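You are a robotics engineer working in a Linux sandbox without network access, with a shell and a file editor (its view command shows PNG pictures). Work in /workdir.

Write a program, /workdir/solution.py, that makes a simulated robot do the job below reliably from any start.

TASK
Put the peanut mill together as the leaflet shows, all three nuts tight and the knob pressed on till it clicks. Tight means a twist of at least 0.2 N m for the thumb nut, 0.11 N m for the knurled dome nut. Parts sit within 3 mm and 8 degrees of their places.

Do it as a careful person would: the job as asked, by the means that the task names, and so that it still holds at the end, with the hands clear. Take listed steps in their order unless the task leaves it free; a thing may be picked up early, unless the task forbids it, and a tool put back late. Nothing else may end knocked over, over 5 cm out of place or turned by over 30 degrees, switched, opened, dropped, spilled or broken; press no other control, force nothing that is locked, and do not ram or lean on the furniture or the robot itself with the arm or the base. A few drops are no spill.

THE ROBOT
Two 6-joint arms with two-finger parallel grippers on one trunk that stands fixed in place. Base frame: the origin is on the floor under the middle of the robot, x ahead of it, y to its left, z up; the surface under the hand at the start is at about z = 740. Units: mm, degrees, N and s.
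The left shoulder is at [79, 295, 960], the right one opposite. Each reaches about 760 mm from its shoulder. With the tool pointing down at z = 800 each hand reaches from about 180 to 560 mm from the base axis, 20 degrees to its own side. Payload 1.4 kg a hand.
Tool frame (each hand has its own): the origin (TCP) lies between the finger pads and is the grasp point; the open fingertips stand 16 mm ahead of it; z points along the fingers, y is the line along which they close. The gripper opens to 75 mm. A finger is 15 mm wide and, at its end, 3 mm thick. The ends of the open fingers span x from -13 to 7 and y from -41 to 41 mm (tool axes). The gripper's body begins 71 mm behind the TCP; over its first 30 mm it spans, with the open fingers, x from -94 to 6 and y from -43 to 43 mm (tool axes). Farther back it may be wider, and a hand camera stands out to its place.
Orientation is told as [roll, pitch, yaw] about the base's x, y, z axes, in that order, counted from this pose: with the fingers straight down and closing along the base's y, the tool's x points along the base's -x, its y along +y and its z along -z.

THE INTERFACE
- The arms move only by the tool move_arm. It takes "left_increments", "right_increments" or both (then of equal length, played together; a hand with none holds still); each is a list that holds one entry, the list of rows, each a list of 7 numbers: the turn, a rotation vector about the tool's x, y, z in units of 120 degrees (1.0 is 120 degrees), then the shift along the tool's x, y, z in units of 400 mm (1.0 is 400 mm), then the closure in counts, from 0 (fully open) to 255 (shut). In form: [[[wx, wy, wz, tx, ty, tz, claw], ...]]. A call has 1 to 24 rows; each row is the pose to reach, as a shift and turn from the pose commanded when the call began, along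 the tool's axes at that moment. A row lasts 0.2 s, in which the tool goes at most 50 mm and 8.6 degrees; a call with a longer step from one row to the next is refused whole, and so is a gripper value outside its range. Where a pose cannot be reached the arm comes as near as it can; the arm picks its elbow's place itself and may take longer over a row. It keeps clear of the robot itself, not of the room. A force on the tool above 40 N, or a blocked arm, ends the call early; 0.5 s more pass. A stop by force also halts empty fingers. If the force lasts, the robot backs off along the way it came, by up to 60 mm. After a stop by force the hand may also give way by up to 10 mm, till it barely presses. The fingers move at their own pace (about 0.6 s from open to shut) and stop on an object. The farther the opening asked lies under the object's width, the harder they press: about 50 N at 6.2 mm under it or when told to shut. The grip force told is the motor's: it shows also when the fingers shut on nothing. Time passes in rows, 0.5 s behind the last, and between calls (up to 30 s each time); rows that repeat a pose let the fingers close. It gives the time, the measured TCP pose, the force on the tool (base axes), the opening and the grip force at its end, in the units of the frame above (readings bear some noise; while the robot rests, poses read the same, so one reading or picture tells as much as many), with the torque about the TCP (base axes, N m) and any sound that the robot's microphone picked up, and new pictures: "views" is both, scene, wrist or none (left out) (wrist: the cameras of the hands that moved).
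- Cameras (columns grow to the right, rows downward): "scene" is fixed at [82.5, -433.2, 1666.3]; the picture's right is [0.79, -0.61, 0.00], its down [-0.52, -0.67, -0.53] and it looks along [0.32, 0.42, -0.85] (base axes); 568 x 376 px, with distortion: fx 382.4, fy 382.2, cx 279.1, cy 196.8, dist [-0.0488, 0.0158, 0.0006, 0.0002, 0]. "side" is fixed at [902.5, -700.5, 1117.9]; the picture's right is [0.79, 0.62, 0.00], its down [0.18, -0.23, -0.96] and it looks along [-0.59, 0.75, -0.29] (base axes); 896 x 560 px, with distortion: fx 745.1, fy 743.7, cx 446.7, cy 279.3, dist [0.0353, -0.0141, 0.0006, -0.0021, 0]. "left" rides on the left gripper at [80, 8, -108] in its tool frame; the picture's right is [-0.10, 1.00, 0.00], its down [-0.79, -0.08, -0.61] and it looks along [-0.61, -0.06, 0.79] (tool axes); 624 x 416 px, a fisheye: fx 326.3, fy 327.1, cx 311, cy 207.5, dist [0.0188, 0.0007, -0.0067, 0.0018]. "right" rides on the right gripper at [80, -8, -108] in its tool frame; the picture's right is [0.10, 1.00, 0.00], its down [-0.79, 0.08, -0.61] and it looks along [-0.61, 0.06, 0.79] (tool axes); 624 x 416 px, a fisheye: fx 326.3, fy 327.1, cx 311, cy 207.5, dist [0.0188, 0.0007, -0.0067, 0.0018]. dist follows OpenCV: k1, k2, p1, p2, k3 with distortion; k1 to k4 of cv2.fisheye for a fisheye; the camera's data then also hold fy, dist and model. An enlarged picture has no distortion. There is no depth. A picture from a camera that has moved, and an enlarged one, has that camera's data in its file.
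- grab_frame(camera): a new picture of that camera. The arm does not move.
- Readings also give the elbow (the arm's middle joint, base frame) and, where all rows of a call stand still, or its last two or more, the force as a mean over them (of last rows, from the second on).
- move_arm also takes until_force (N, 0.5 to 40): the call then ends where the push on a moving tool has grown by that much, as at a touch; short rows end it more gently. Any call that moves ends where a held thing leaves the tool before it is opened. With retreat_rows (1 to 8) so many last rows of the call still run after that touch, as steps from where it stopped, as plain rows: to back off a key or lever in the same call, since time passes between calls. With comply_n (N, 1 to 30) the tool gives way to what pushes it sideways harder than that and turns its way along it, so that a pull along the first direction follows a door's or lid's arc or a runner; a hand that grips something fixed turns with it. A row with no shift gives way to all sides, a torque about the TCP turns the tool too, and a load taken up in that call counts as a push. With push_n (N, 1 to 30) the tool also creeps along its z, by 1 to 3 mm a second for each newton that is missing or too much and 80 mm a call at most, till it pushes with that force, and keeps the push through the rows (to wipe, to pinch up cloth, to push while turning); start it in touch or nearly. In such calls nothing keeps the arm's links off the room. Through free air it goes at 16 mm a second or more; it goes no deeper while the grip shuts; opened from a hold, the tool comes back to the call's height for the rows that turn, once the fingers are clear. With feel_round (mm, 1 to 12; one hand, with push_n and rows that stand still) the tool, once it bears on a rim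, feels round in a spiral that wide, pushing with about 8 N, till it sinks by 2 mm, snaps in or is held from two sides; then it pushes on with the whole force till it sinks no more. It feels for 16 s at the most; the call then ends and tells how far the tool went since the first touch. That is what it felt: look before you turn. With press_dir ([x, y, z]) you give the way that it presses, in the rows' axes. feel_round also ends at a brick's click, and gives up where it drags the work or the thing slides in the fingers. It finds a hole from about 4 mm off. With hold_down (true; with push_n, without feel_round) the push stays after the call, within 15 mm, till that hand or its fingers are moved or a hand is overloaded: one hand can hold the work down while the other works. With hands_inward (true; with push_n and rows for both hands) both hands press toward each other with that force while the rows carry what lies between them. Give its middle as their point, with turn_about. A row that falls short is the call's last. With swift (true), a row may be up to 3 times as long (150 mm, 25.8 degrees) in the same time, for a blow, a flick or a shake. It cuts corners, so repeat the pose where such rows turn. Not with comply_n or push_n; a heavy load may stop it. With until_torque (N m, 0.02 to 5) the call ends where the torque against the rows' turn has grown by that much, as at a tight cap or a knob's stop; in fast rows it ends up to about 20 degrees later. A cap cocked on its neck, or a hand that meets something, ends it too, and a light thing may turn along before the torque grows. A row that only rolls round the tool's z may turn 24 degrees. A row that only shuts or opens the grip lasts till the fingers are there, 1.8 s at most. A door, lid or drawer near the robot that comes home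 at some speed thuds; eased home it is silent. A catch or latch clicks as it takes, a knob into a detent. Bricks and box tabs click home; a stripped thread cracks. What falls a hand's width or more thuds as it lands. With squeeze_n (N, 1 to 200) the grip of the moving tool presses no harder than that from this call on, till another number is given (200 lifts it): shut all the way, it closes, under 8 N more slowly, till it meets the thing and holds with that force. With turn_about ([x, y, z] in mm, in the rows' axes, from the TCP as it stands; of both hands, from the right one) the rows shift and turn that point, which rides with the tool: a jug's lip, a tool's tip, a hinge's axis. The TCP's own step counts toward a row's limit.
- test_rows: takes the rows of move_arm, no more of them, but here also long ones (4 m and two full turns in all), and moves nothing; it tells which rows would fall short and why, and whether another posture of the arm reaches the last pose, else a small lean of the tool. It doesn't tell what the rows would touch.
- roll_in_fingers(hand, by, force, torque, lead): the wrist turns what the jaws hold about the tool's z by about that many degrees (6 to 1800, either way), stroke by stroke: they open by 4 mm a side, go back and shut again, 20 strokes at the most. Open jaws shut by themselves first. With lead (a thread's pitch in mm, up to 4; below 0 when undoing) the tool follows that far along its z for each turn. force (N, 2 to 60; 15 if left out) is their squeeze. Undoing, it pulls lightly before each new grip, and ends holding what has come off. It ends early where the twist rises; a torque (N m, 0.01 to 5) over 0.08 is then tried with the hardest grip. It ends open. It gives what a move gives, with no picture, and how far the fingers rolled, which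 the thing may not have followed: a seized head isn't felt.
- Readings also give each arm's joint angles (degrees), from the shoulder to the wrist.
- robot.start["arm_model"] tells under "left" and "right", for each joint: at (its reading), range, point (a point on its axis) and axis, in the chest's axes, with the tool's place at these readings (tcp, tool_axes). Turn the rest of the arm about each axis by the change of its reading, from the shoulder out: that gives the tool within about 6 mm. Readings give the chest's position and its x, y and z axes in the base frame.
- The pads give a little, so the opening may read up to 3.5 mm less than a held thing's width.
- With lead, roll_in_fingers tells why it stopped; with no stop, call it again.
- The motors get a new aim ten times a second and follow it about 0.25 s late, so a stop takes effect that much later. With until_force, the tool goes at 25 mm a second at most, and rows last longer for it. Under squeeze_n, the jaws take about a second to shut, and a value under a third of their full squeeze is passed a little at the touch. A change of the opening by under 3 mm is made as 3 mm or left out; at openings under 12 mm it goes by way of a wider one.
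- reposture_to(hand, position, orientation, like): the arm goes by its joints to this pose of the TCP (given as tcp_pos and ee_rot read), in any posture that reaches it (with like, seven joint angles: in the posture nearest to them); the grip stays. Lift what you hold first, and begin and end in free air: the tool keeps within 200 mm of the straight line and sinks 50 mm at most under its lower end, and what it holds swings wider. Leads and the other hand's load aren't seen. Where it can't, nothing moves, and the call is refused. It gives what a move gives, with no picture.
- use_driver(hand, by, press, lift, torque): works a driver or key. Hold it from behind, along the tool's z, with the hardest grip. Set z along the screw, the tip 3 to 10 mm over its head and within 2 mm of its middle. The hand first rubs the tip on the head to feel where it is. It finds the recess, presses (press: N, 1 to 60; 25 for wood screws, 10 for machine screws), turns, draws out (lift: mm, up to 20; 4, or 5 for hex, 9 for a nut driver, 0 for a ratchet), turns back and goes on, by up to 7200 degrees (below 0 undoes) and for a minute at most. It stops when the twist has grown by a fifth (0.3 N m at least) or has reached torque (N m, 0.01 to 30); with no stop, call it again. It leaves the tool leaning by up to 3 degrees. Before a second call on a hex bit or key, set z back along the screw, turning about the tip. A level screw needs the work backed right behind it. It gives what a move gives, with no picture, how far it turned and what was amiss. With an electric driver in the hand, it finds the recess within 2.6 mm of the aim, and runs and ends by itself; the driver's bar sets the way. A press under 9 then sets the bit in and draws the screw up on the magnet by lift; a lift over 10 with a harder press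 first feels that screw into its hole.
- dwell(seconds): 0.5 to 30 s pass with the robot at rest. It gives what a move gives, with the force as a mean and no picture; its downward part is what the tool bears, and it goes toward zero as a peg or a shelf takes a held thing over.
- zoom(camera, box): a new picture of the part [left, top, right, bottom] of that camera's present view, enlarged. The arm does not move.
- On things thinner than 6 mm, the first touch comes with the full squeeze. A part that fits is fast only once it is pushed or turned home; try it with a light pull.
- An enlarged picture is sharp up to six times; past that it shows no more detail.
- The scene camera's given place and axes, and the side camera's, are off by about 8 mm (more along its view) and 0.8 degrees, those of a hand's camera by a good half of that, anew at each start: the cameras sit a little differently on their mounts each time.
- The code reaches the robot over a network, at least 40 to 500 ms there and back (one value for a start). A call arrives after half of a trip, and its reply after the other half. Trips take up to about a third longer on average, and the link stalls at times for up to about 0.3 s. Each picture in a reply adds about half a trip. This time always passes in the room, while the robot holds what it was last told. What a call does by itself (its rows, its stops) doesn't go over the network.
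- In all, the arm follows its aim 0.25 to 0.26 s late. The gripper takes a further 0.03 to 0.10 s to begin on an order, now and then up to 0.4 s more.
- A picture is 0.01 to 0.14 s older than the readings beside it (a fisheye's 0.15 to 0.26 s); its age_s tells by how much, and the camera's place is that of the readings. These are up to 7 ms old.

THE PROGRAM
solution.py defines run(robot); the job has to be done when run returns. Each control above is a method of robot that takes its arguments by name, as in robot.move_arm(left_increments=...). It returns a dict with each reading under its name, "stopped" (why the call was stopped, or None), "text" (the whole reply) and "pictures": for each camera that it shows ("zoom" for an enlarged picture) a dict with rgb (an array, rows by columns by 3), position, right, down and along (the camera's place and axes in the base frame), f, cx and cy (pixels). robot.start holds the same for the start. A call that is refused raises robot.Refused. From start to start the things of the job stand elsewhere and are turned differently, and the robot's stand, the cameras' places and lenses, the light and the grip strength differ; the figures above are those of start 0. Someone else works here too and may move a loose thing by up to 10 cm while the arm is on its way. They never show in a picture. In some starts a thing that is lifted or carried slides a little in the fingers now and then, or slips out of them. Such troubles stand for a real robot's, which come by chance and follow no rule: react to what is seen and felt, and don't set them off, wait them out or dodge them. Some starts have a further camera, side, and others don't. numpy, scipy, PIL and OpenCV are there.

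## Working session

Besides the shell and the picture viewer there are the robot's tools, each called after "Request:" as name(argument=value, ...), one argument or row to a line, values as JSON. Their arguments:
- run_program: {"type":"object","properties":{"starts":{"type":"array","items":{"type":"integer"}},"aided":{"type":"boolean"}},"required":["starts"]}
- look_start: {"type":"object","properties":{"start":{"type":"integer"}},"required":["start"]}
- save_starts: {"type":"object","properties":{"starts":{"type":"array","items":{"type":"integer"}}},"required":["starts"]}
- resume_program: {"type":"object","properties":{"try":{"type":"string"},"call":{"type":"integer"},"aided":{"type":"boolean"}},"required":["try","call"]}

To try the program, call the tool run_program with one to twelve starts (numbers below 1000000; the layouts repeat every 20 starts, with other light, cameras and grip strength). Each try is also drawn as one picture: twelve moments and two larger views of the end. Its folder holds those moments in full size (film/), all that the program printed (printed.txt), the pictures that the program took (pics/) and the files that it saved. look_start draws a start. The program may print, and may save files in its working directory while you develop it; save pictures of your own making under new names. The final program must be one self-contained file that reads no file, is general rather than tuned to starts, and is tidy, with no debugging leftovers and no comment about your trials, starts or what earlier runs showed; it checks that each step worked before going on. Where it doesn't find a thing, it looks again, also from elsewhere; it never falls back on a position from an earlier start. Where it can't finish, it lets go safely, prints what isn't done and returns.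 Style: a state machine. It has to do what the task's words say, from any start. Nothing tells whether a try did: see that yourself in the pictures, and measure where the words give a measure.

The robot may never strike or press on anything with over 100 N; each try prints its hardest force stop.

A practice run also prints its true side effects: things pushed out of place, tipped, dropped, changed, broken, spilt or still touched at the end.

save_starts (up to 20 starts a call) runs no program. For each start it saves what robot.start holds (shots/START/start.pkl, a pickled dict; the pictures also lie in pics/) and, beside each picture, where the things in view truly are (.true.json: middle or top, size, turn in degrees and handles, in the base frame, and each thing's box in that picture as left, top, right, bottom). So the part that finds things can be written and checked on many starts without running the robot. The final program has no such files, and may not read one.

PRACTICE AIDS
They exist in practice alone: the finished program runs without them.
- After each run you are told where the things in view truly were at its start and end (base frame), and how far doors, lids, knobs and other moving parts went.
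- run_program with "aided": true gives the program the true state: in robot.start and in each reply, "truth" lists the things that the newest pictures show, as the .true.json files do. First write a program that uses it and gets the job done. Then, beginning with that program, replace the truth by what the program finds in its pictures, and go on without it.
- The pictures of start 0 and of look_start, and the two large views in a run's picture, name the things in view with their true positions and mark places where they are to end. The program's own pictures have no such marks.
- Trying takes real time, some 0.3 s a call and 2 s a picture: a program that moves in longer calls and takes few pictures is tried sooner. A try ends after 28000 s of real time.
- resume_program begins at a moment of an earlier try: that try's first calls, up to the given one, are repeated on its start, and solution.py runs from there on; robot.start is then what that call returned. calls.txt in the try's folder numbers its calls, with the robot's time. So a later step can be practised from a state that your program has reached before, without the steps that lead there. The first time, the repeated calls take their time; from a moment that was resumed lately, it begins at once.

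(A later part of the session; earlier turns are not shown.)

Request:
run_program(
  starts=[9,6,1,15],
  aided=true,
)

```text
start 9: the program ran to its end; ended at 133 s after 94 calls; force stops 0; side effects: pm nut1 is still touched; picture: runs/011_start9/film.png
truly, at the start (base frame, mm): mill stand middle [573.0, -28.0, 798.0], turned 46.0 degrees; catch cup middle [572.0, 402.0, 772.0], turned 44.0 degrees; mill deck middle [660.0, 275.0, 761.0], turned -90.0 degrees; burr ring middle [478.0, 241.0, 759.0], turned 140.0 degrees; burr shaft middle [580.0, 270.0, 809.0], turned -90.0 degrees; feed auger middle [424.0, 225.0, 764.0], turned -92.0 degrees; seal ring middle [475.0, 337.0, 760.0], turned -90.0 degrees; mill hopper middle [690.0, -350.0, 774.0], turned -51.0 degrees; hopper lid middle [565.0, -265.0, 761.0], turned -90.0 degrees; crank spacer middle [455.0, -305.0, 760.0], turned -90.0 degrees; mill crank middle [479.0, -374.0, 760.0], turned 173.0 degrees; thumb nut middle [523.0, 187.0, 756.0], turned -179.0 degrees; thumb nut middle [560.0, -205.0, 750.0], turned -87.0 degrees; knurled dome nut middle [517.0, -494.0, 749.0], turned -101.0 degrees; crank knob middle [575.0, -340.0, 768.0], turned -90.0 degrees; crank board middle [560.0, -325.0, 749.0], turned -90.0 degrees
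truly, at the end (base frame, mm): mill stand middle [573.0, -28.0, 798.0], turned 46.0 degrees; catch cup middle [572.0, 402.0, 772.0], turned 44.0 degrees; mill deck middle [660.0, 275.0, 761.0], turned -90.0 degrees; burr ring middle [478.0, 241.0, 759.0], turned 140.0 degrees; burr shaft middle [580.0, 270.0, 809.0], turned -90.0 degrees; feed auger middle [424.0, 225.0, 764.0], turned -92.0 degrees; seal ring middle [475.0, 337.0, 760.0], turned -90.0 degrees; mill hopper middle [690.0, -350.0, 774.0], turned -51.0 degrees; hopper lid middle [565.0, -265.0, 761.0], turned -90.0 degrees; crank spacer middle [455.0, -305.0, 760.0], turned -90.0 degrees; mill crank middle [479.0, -374.0, 760.0], turned 173.0 degrees; thumb nut middle [520.0, -82.0, 855.0], turned 115.0 degrees; thumb nut middle [560.0, -205.0, 750.0], turned -87.0 degrees; knurled dome nut middle [517.0, -494.0, 749.0], turned -101.0 degrees; crank knob middle [575.0, -340.0, 768.0], turned -90.0 degrees; crank board middle [560.0, -325.0, 749.0], turned -90.0 degrees
9 -3.77] 0.7314811699999999
right 0 0.89 [572.83 -26.94 740.  ] 46.1 0.3
right 1 0.92 [572.47 -28.02 740.  ] 45.87 0.3
right 2 0.93 [573.16 -27.52 740.  ] 46.06 0.4
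right 3 0.94 [572.98 -27.39 740.  ] 46.03 0.4
right 4 0.93 [574.12 -26.72 740.  ] 46.21 0.7
right 5 0.94 [574.34 -26.7  740.  ] 46.22 0.6
  res [ 0.01 -0.1   0.  ] [-0.7  -0.77 -0.17]
  res [ 0.08 -0.5   0.13] [ 0.71 -0.42 -1.14]
  res [ 0.14 -0.06  0.24] [1.13 0.94 0.1 ]
  res [-0.14  0.17 -0.05] [0.43 1.13 0.07]
  res [-0.3   0.11 -0.2 ] [-0.76  0.   -0.4 ]
  res [-0.02 -0.07 -0.04] [ 0.17 -1.39  0.39]
  res [ 0.02 -0.16  0.17] [-0.12  1.28 -0.34]
  res [ 0.23  0.04 -0.08] [-0.16 -0.43 -0.22]
  res [ 0.06  0.13 -0.05] [-0.21  0.13  0.22]
  res [-0.24 -0.06  0.06] [-0.24  0.71  0.02]
  res [-0.22 -0.36  0.05] [ 1.09 -1.51 -0.41]
  res [ 0.11 -0.08 -0.06] [ 0.49 -0.39  0.14]
[ 0.21 -0.4 ] [ 5.78  2.   -2.88] [ 0.21  0.34 -0.25  2.09  0.02 -2.74  0.27 -0.11  0.77]
[-0.17 -0.38] [-8.25 -0.62  1.87] [-0.46  0.09 -0.05 -2.12 -2.   -2.26  0.34  0.13  0.57]
clear 2.9999999999998863 0.8742629149993097
seen [-1.21  0.81 -2.51] 0.9877476036688282
lifted 61 nut_l [519.0, 187.0, 798.0] yaw -179.0 tilt 1 z [790.0, 806.0] open 25.1 F [ 0.1  0.3 -1.8]
m0 67 rel [ 3.61  0.45 14.94] axis [-0.6  -0.69] 0.92 0.89 S [571.77 -29.01 739.28] [522.0, -80.0, 879.0] yaw 155.0 tilt 0 z [872.0, 887.0] F [-5.6  5.1 -0.3]
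m1 75 rel [-1.35  0.19  1.35] axis [0.37 0.08] 0.95 0.95 S [572.18 -28.54 739.75] [519.0, -83.0, 866.0] yaw 155.0 tilt 1 z [858.0, 874.0] F [ 0.4  0.8 -1.3]
0 [1.66 0.26 1.37] [ 5.8 -3.5  1.2]
-2 [ 0.78 -0.34 -0.05] [-3.   3.2 -0.5]
-4 [-0.75 -0.22 -1.05] [-7.2  6.5 -1.1]
-7 [-0.85 -0.03 -3.95] [-2.5  1.5  1.5]
-10 [-0.46  0.19 -7.52] [ 6.3 -6.1  3.1]
m2 88 rel [-0.3  -0.88 -2.16] axis [0.09 0.4 ] 0.95 0.96 S [572.19 -28.6  739.28] [521.0, -83.0, 863.0] yaw 155.0 tilt 0 z [855.0, 870.0] F [ 6.3 -6.1  3.1]
  stroke 867.5 [-10.3   7.   -1. ] [-0.11, -0.08, 0.0] []
  stroke 866.6 [-7.7  4.3 -1.8] [-0.12, -0.2, 0.08] []
  stroke 872.5 [-2.8  2.8 -1. ] [-0.01, -0.02, -0.03] ['left hand out of reach, approached as far as the arm can: row 11 (row 11: the arm would meet the other arm; short by 1.0 mm and 9.0 degrees)']
    r=getattr(s.r,k)(**kw); s.n+=1; s.take(r)
           ~~~~~~~~~~~~^^
Refused: row 1 steps farther than a row can; nothing moved

start 6: the program ran to its end; ended at 108 s after 76 calls; force stops 0; side effects: none; picture: runs/011_start6/film.png
truly, at the start (base frame, mm): mill stand middle [478.0, -16.0, 798.0], turned -19.0 degrees; catch cup middle [605.0, 452.0, 767.0], turned 5.0 degrees; mill deck middle [610.0, 275.0, 761.0], turned -90.0 degrees; burr ring middle [525.0, 203.0, 759.0], turned -90.0 degrees; burr shaft middle [530.0, 270.0, 809.0], turned -90.0 degrees; feed auger middle [459.0, 169.0, 764.0], turned 172.0 degrees; seal ring middle [425.0, 337.0, 760.0], turned -90.0 degrees; mill hopper middle [638.0, -362.0, 774.0], turned 120.0 degrees; hopper lid middle [487.0, -278.0, 761.0], turned 127.0 degrees; crank spacer middle [405.0, -305.0, 760.0], turned -90.0 degrees; mill crank middle [436.0, -415.0, 760.0],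 turned 127.0 degrees; thumb nut middle [484.0, 259.0, 756.0], turned 172.0 degrees; thumb nut middle [415.0, -250.0, 756.0], turned -90.0 degrees; knurled dome nut middle [528.0, -414.0, 758.0], turned -116.0 degrees; crank knob middle [596.0, -486.0, 759.0], turned -167.0 degrees; crank board middle [510.0, -325.0, 749.0], turned -90.0 degrees
truly, at the end (base frame, mm): mill stand middle [433.0, -16.0, 798.0], turned -26.0 degrees; catch cup middle [605.0, 452.0, 767.0], turned 5.0 degrees; mill deck middle [610.0, 275.0, 761.0], turned -90.0 degrees; burr ring middle [525.0, 203.0, 759.0], turned -90.0 degrees; burr shaft middle [530.0, 270.0, 809.0], turned -90.0 degrees; feed auger middle [459.0, 169.0, 764.0], turned 172.0 degrees; seal ring middle [425.0, 337.0, 760.0], turned -90.0 degrees; mill hopper middle [638.0, -362.0, 774.0], turned 120.0 degrees; hopper lid middle [487.0, -278.0, 761.0], turned 127.0 degrees; crank spacer middle [405.0, -305.0, 760.0], turned -90.0 degrees; mill crank middle [436.0, -415.0, 760.0], turned 127.0 degrees; thumb nut middle [484.0, 259.0, 756.0], turned 172.0 degrees; thumb nut middle [415.0, -250.0, 756.0], turned -90.0 degrees; knurled dome nut middle [528.0, -414.0, 758.0], turned -116.0 degrees; crank knob middle [596.0, -486.0, 759.0], turned -167.0 degrees; burr board middle [510.0, 275.0, 749.0], turned -90.0 degrees
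mount [ 4.43  2.9  -1.86] 0.7432729250000001
left 0 0.89 [468.78 -19.75 740.  ] -21.27 0.1
left 1 0.92 [472.52 -14.53 740.  ] -18.82 0.2
left 2 0.91 [473.24 -13.88 740.  ] -18.5 0.3
left 3 0.91 [472.8  -13.86 740.  ] -18.75 0.2
left 4 0.94 [472.96 -13.87 740.  ] -18.7 0.2
left 5 0.92 [472.43 -13.8  740.  ] -18.72 0.2
mount [ 2.79 -0.6  -4.9 ] 0.7397870759999998
right 0 0.94 [472.02 -13.54 740.  ] -18.76 0.3
right 1 0.94 [471.   -15.34 740.  ] -19.11 0.3
right 2 0.94 [471.61 -14.8  740.  ] -19.0 0.4
right 3 0.93 [471.45 -14.66 740.  ] -18.94 0.5
right 4 0.92 [472.1  -14.17 740.  ] -18.89 0.4
right 5 0.95 [471.93 -14.38 740.  ] -18.91 0.5
  res [-0.03 -0.12  0.08] [ 0.22 -0.42 -0.76]
  res [-0.03 -0.07 -0.11] [-0.09  0.09  0.01]
  res [ 0.1   0.03 -0.02] [0.43 0.52 0.28]
  res [0.02 0.11 0.1 ] [0.27 0.28 0.29]
  res [-0.25  0.01  0.16] [-0.11 -0.29 -0.18]
  res [-0.11 -0.16 -0.07] [-0.26 -0.68 -0.52]
  res [ 0.07 -0.1   0.08] [-0.78  1.1  -0.63]
  res [0.04 0.18 0.08] [ 0.52 -0.98  0.24]
  res [-0.14  0.17  0.16] [-0.54 -0.06  0.46]
  res [-0.06 -0.05  0.05] [-0.22  0.87 -0.08]
  res [-0.07 -0.1  -0.11] [ 0.7  -0.64  0.1 ]
  res [ 0.22 -0.09 -0.03] [ 0.38 -0.41 -0.28]
[ 0.24 -0.62] [ 7.   -0.37 -0.76] [-0.26  0.23  0.19  1.32 -1.44 -2.2   0.18  0.21  0.63]
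[-0.14 -0.54] [ 5.18 -1.63  1.73] [ 0.09  0.07  0.36 -0.04 -0.81 -1.55  0.33  0.33  0.74]
clear 6.8943049382976795 0.8531728600574306
gripped 60 stand [478.0, -16.0, 798.0] yaw -19.0 tilt 0 z [740.0, 856.0] open 16.7 F [-0.1 -0.7 -0.2]
5 None [-3.32  0.41  0.45] [ 3.3 -1.2 -0.3]
10 None [-7.56  1.96  0.56] [ 5.5  0.4 -0.6]
15 None [-11.9    3.21   0.58] [6.1 0.7 0.6]
20 None [-15.73   4.47   0.3 ] [ 7.9 -0.8 -0.2]
30 None [-21.13   6.64   0.54] [ 8.2 -1.3  0.1]
45 None [-27.     9.6    0.19] [ 9.3 -1.9 -0.5]
70 None [-31.36  12.47  -0.26] [12.1  1.1 -2.5]
dragged 68 stand [439.0, -27.0, 798.0] yaw -34.0 tilt 0 z [740.0, 857.0] open 16.8 F [12.1  1.1 -2.5]
10 None [-0.93  2.91  7.86] [-29.14  12.67   0.08] [1.06, 0.53, -0.27]
turned 70 stand [436.0, -28.0, 798.0] yaw -35.0 tilt 0 z [740.0, 857.0] open 17.2 F [ 8.1 -2.6 -1. ]
20 None [-0.69  2.07  8.73] [-27.6  13.8  -0.2] [0.96, 0.85, -0.3]
turned 72 stand [436.0, -26.0, 798.0] yaw -34.0 tilt 0 z [740.0, 857.0] open 17.1 F [ 8.  -3.5  0.2]
35 None [0.51 1.46 5.65] [-22.49  13.39  -0.15] [0.08, 1.26, 0.08]
turned 74 stand [435.0, -16.0, 798.0] yaw -27.0 tilt 0 z [740.0, 857.0] open 16.9 F [ 6.9 -3.2  0.1]

start 1: the program ran to its end; ended at 132 s after 90 calls; force stops 0; side effects: none; picture: runs/011_start1/film.png
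truly, at the start (base frame, mm): mill stand middle [482.0, 93.0, 798.0], turned -134.0 degrees; catch cup middle [508.0, 520.0, 767.0], turned -15.0 degrees; mill deck middle [610.0, 375.0, 761.0], turned -90.0 degrees; burr ring middle [478.0, 342.0, 759.0], turned -108.0 degrees; burr shaft middle [530.0, 370.0, 809.0], turned -90.0 degrees; feed auger middle [405.0, 315.0, 764.0], turned 28.0 degrees; seal ring middle [425.0, 437.0, 760.0], turned -90.0 degrees; mill hopper middle [607.0, -225.0, 774.0], turned -90.0 degrees; hopper lid middle [488.0, -186.0, 761.0], turned -132.0 degrees; crank spacer middle [405.0, -205.0, 760.0], turned -90.0 degrees; mill crank middle [418.0, -283.0, 760.0], turned 41.0 degrees; thumb nut middle [487.0, 276.0, 756.0], turned 169.0 degrees; thumb nut middle [376.0, -136.0, 756.0], turned 78.0 degrees; knurled dome nut middle [607.0, -409.0, 749.0], turned 89.0 degrees; crank knob middle [558.0, -368.0, 759.0], turned -44.0 degrees; burr board middle [510.0, 375.0, 749.0], turned -90.0 degrees
truly, at the end (base frame, mm): mill stand middle [482.0, 93.0, 798.0], turned -134.0 degrees; catch cup middle [508.0, 520.0, 767.0], turned -15.0 degrees; mill deck middle [602.0, 372.0, 761.0], turned -90.0 degrees; burr ring middle [478.0, 342.0, 759.0], turned -108.0 degrees; burr shaft middle [530.0, 370.0, 809.0], turned -90.0 degrees; feed auger middle [405.0, 315.0, 764.0], turned 28.0 degrees; seal ring middle [425.0, 437.0, 760.0], turned -90.0 degrees; mill hopper middle [607.0, -225.0, 774.0], turned -90.0 degrees; hopper lid middle [488.0, -186.0, 761.0], turned -132.0 degrees; crank spacer middle [405.0, -205.0, 760.0], turned -90.0 degrees; mill crank middle [418.0, -283.0, 760.0], turned 41.0 degrees; thumb nut middle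 [487.0, 276.0, 756.0], turned 169.0 degrees; thumb nut middle [376.0, -136.0, 756.0], turned 78.0 degrees; knurled dome nut middle [607.0, -409.0, 749.0], turned 89.0 degrees; crank knob middle [558.0, -368.0, 759.0], turned -44.0 degrees; burr board middle [510.0, 375.0, 749.0], turned -90.0 degrees
mount [-0.75 -2.58 -2.88] 0.811105805
left 0 0.92 [479.91  99.57 740.  ] -129.84 0.1
left 1 0.95 [474.04  91.26 740.  ] -133.74 0.2
left 2 0.94 [474.74  92.02 740.  ] -133.28 0.3
left 3 0.94 [474.75  91.58 740.  ] -133.69 0.3
left 4 0.94 [475.83  91.1  740.  ] -133.69 0.2
left 5 0.95 [475.2   91.23 740.  ] -133.73 0.2
mount [-4.24 -0.06  2.45] 0.7528865380000003
right 0 0.91 [484.16  90.51 740.  ] -133.78 0.3
right 1 0.92 [485.08  90.92 740.  ] -133.71 0.3
right 2 0.89 [485.48  91.23 740.  ] -133.58 0.3
right 3 0.91 [485.9   91.72 740.  ] -133.44 0.3
right 4 0.93 [486.85  92.34 740.  ] -133.26 0.5
right 5 0.92 [486.9   92.25 740.  ] -133.27 0.5
  res [0.01 0.06 0.02] [ 0.1  -0.01  0.19]
  res [ 0.08 -0.37  0.02] [ 0.18  0.16 -0.66]
  res [0.07 0.01 0.22] [0.17 0.86 0.24]
  res [-0.03  0.18  0.  ] [0.39 0.58 0.08]
  res [-0.18  0.14 -0.36] [-0.35 -1.45  0.05]
  res [-0.23 -0.33 -0.12] [-0.01 -0.7  -0.71]
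  res [ 0.06 -0.04  0.08] [-0.7   0.32 -0.32]
  res [ 0.25  0.05 -0.14] [ 0.06  0.42 -0.68]
  res [-0.15  0.11 -0.02] [-0.46 -0.01  0.43]
  res [-0.19 -0.21  0.17] [-0.09  0.56  0.16]
  res [-0.03 -0.38  0.02] [ 1.64 -1.34 -0.24]
  res [ 0.2  -0.01 -0.02] [ 0.62 -0.13 -0.28]
[ 0.28 -0.43] [ 7.88  4.32 -3.24] [-0.37  0.29 -0.15  1.53  0.8   3.77  0.04  0.17  0.55]
[-0.25 -0.35] [-19.95   8.02   2.06] [-0.72  0.36 -0.31 -2.83  0.27 -4.47  0.23 -0.11  0.43]
11.7 0
in 62 deck [610.0, 375.0, 761.0] yaw -90.0 tilt 0 z [749.0, 773.0] open 17.9 F [2.2 0.1 0.6]
spread 64 deck [609.0, 375.0, 761.0] yaw -90.0 tilt 0 z [749.0, 773.0] open 33.8 F [1.1 0.4 1.9]
0.0
None [ 0.01 -0.05  0.   10.64  2.13 -9.9 ]
lifted 66 deck [595.0, 372.0, 768.0] yaw -90.0 tilt 3 z [753.0, 782.0] open 33.8 F [ 3.3  0.6 -3.6]
later 68 deck [595.0, 372.0, 768.0] yaw -90.0 tilt 4 z [753.0, 782.0] open 33.8 F [ 2.1  1.1 -3.7]
left 72 deck [604.0, 373.0, 761.0] yaw -90.0 tilt 0 z [749.0, 773.0] open 17.9 F [5.9 1.8 0.5]
11.7 0
gripped 82 deck [605.0, 373.0, 761.0] yaw -90.0 tilt 0 z [749.0, 773.0] open 69.5 F [-1.1 -0.7  0.6]
None [ 0.01 -0.06 -0.01 11.89  1.92 -7.45]
lifted 84 deck [591.0, 372.0, 764.0] yaw -89.0 tilt 4 z [749.0, 780.0] open 69.5 F [ 0.  -0.6 -3.6]
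later 86 deck [591.0, 372.0, 765.0] yaw -89.0 tilt 4 z [749.0, 780.0] open 69.2 F [ 1.2  0.  -4.8]
left 90 deck [602.0, 372.0, 761.0] yaw -90.0 tilt 0 z [749.0, 773.0] open 74.9 F [-0.6 -0.1 -0.8]

start 15: the program ran to its end; ended at 235 s after 164 calls; force stops 0; side effects: none; picture: runs/011_start15/film.png
truly, at the start (base frame, mm): mill stand middle [566.0, 26.0, 798.0], turned 178.0 degrees; catch cup middle [426.0, 479.0, 767.0], turned -117.0 degrees; mill deck middle [660.0, 325.0, 761.0], turned -90.0 degrees; burr ring middle [525.0, 279.0, 759.0], turned 179.0 degrees; burr shaft middle [580.0, 320.0, 809.0], turned -90.0 degrees; feed auger middle [445.0, 297.0, 764.0], turned 8.0 degrees; seal ring middle [475.0, 387.0, 760.0], turned -90.0 degrees; mill hopper middle [675.0, -301.0, 774.0], turned -98.0 degrees; hopper lid middle [465.0, -168.0, 761.0], turned -81.0 degrees; crank spacer middle [455.0, -255.0, 760.0], turned -90.0 degrees; mill crank middle [500.0, -321.0, 769.0], turned -90.0 degrees; thumb nut middle [428.0, 248.0, 756.0], turned -148.0 degrees; thumb nut middle [442.0, -371.0, 756.0], turned 31.0 degrees; knurled dome nut middle [651.0, -467.0, 749.0], turned -159.0 degrees; crank knob middle [595.0, -416.0, 759.0], turned -40.0 degrees; burr board middle [560.0, 325.0, 749.0], turned -90.0 degrees
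truly, at the end (base frame, mm): mill stand middle [566.0, 26.0, 798.0], turned 178.0 degrees; catch cup middle [428.0, 484.0, 767.0], turned -117.0 degrees; mill deck middle [659.0, 325.0, 761.0], turned -90.0 degrees; burr ring middle [525.0, 279.0, 759.0], turned 177.0 degrees; burr shaft middle [579.0, 320.0, 809.0], turned -90.0 degrees; feed auger middle [447.0, 296.0, 764.0], turned 8.0 degrees; seal ring middle [473.0, 386.0, 760.0], turned -91.0 degrees; mill hopper middle [675.0, -301.0, 774.0], turned -98.0 degrees; hopper lid middle [465.0, -168.0, 761.0], turned -81.0 degrees; crank spacer middle [455.0, -255.0, 760.0], turned -90.0 degrees; mill crank middle [500.0, -321.0, 769.0], turned -90.0 degrees; thumb nut middle [427.0, 247.0, 756.0], turned -147.0 degrees; thumb nut middle [442.0, -371.0, 756.0], turned 31.0 degrees; knurled dome nut middle [651.0, -467.0, 749.0], turned -159.0 degrees; crank knob middle [595.0, -416.0, 759.0], turned -40.0 degrees; burr board middle [559.0, 325.0, 749.0], turned -90.0 degrees
  30.22 740.  ] 177.86 0.3
right 2 0.94 [562.73  30.33 740.  ] 177.84 0.4
right 3 0.92 [561.97  30.24 740.  ] 177.8 0.6
right 4 0.93 [562.47  30.62 740.  ] 177.89 0.6
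right 5 0.94 [562.57  30.63 740.  ] 177.89 0.6
  res [-0.05 -0.12  0.07] [ 0.12 -0.19 -0.91]
  res [-0.01 -0.15 -0.13] [-0.06  0.13 -0.34]
  res [ 0.1   0.07 -0.04] [0.2  0.55 0.55]
  res [-0.01  0.1   0.12] [0.41 0.32 0.21]
  res [-0.04 -0.02  0.02] [-0.08 -0.77 -0.2 ]
  res [-0.08 -0.13  0.06] [-0.07 -0.36 -0.09]
  res [ 0.19 -0.15  0.05] [-0.38  1.13 -0.69]
  res [ 0.1   0.13 -0.03] [ 0.28 -0.3   0.03]
  res [-0.05  0.12 -0.02] [ 0.35 -0.21  0.04]
  res [-0.17  0.08  0.06] [-1.29  0.45  0.46]
  res [-0.1  -0.19  0.01] [ 0.   -0.6  -0.11]
  res [ 0.16 -0.07 -0.03] [ 0.75 -0.21  0.18]
[ 0.22 -0.55] [-2.66 -6.13  2.45] [-0.18  0.38  0.39 -0.96 -2.    3.27  0.17  0.12  0.86]
[-0.21 -0.73] [ 9.64 -4.98 -0.92] [ 0.19  0.09  0.2   1.39 -0.28  3.42  0.37  0.23  0.51]
seal 4.0 0
seen [-1.32  2.72 -0.42] 0.9906909206151159
4 32.2 2.5 []
10 27.6 7.7 []
20 25.4 15.9 []
200 23.9 57.9 []
lifted 67 seal [472.0, 382.0, 772.0] yaw -90.0 tilt 2 z [769.0, 775.0] open 23.9 F [ 3.   0.6 -6.4]
left 77 seal [473.0, 386.0, 760.0] yaw -91.0 tilt 0 z [758.0, 762.0] open 70.1 F [ 1.9  0.  -0.5]
cup 4.0 0
seen [-1.45  3.33  1.26] 0.9464800333137902
4 51.5 6.7 []
10 51.5 7.1 []
20 51.1 15.6 []
lifted 87 cup [424.0, 479.0, 786.0] yaw -117.0 tilt 1 z [759.0, 814.0] open 51.1 F [ 0.4  0.3 -1.2]
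left 97 cup [428.0, 484.0, 767.0] yaw -117.0 tilt 0 z [740.0, 794.0] open 72.2 F [ 1.5  0.2 -0.2]
auger 4.0 0
seen [-3.05  0.81  0.4 ] 0.9471275353948985
4 20.5 7.2 []
10 20.5 7.2 []
20 20.1 15.4 []
200 19.5 55.3 []
lifted 111 auger [442.0, 296.0, 785.0] yaw 8.0 tilt 0 z [770.0, 800.0] open 19.5 F [ 1.   0.1 -1.5]
left 119 auger [447.0, 296.0, 764.0] yaw 8.0 tilt 0 z [749.0, 779.0] open 39.7 F [ 1.1 -0.4 -2.5]
ring 3.8 20
seen [-2.01  1.42 -0.6 ] 1.000853869379146
4 39.7 7.1 []
10 39.7 6.6 []
20 39.7 16.5 []
200 39.1 55.2 []
lifted 134 ring [518.0, 279.0, 777.0] yaw 179.0 tilt 1 z [767.0, 788.0] open 39.1 F [-3.6 -0.4 -1.3]
left 144 ring [525.0, 279.0, 759.0] yaw 177.0 tilt 0 z [749.0, 769.0] open 56.1 F [-3.2  1.4 -0.8]
shaft 4.0 0
seen [-2.33  2.5  -0.57] 0.8829558052063196
4 7.8 8.7 []
10 7.8 9.2 []
20 6.8 44.6 []
200 6.8 44.9 []
lifted 155 shaft [574.0, 320.0, 822.0] yaw -90.0 tilt 1 z [761.0, 883.0] open 6.8 F [ 0.  -0.4 -2. ]
left 164 shaft [579.0, 320.0, 809.0] yaw -90.0 tilt 0 z [749.0, 870.0] open 29.8 F [ 0.9  0.  -0.7]
```

```bash
cd /workdir && ls dev dev/src runs && wc -l dev/src/*.py dev/x_*.py dev/mock.py
```

```text
dev:
__pycache__
build.py
cal
dims.py
exp.py
kin.py
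lib.py
mock.py
mont.py
src
t1.py
t10.py
t11.py
t2.py
t3.py
t4.py
t5.py
t6.py
t7.py
t8.py
t9.py
x_common.py
x_phys.py

dev/src:
a_geom.py
b_shapes.py
c_hand.py
c_parts.py
d_vision.py
e_arm.py
f_scene.py
g_look.py

runs:
002_start1
003_start10
004_start13
005_start13
006_start13
007_start0
007_start10
007_start14
007_start2
007_start3
007_start7
008_start12
008_start16
008_start19
008_start5
008_start8
008_start9
009_start9
010_start1
010_start15
010_start6
010_start9
011_start1
011_start15
011_start6
011_start9
  102 dev/src/a_geom.py
  201 dev/src/b_shapes.py
   46 dev/src/c_hand.py
   29 dev/src/c_parts.py
  231 dev/src/d_vision.py
  164 dev/src/e_arm.py
  125 dev/src/f_scene.py
  109 dev/src/g_look.py
   45 dev/x_common.py
   98 dev/x_phys.py
   71 dev/mock.py
 1221 total
```

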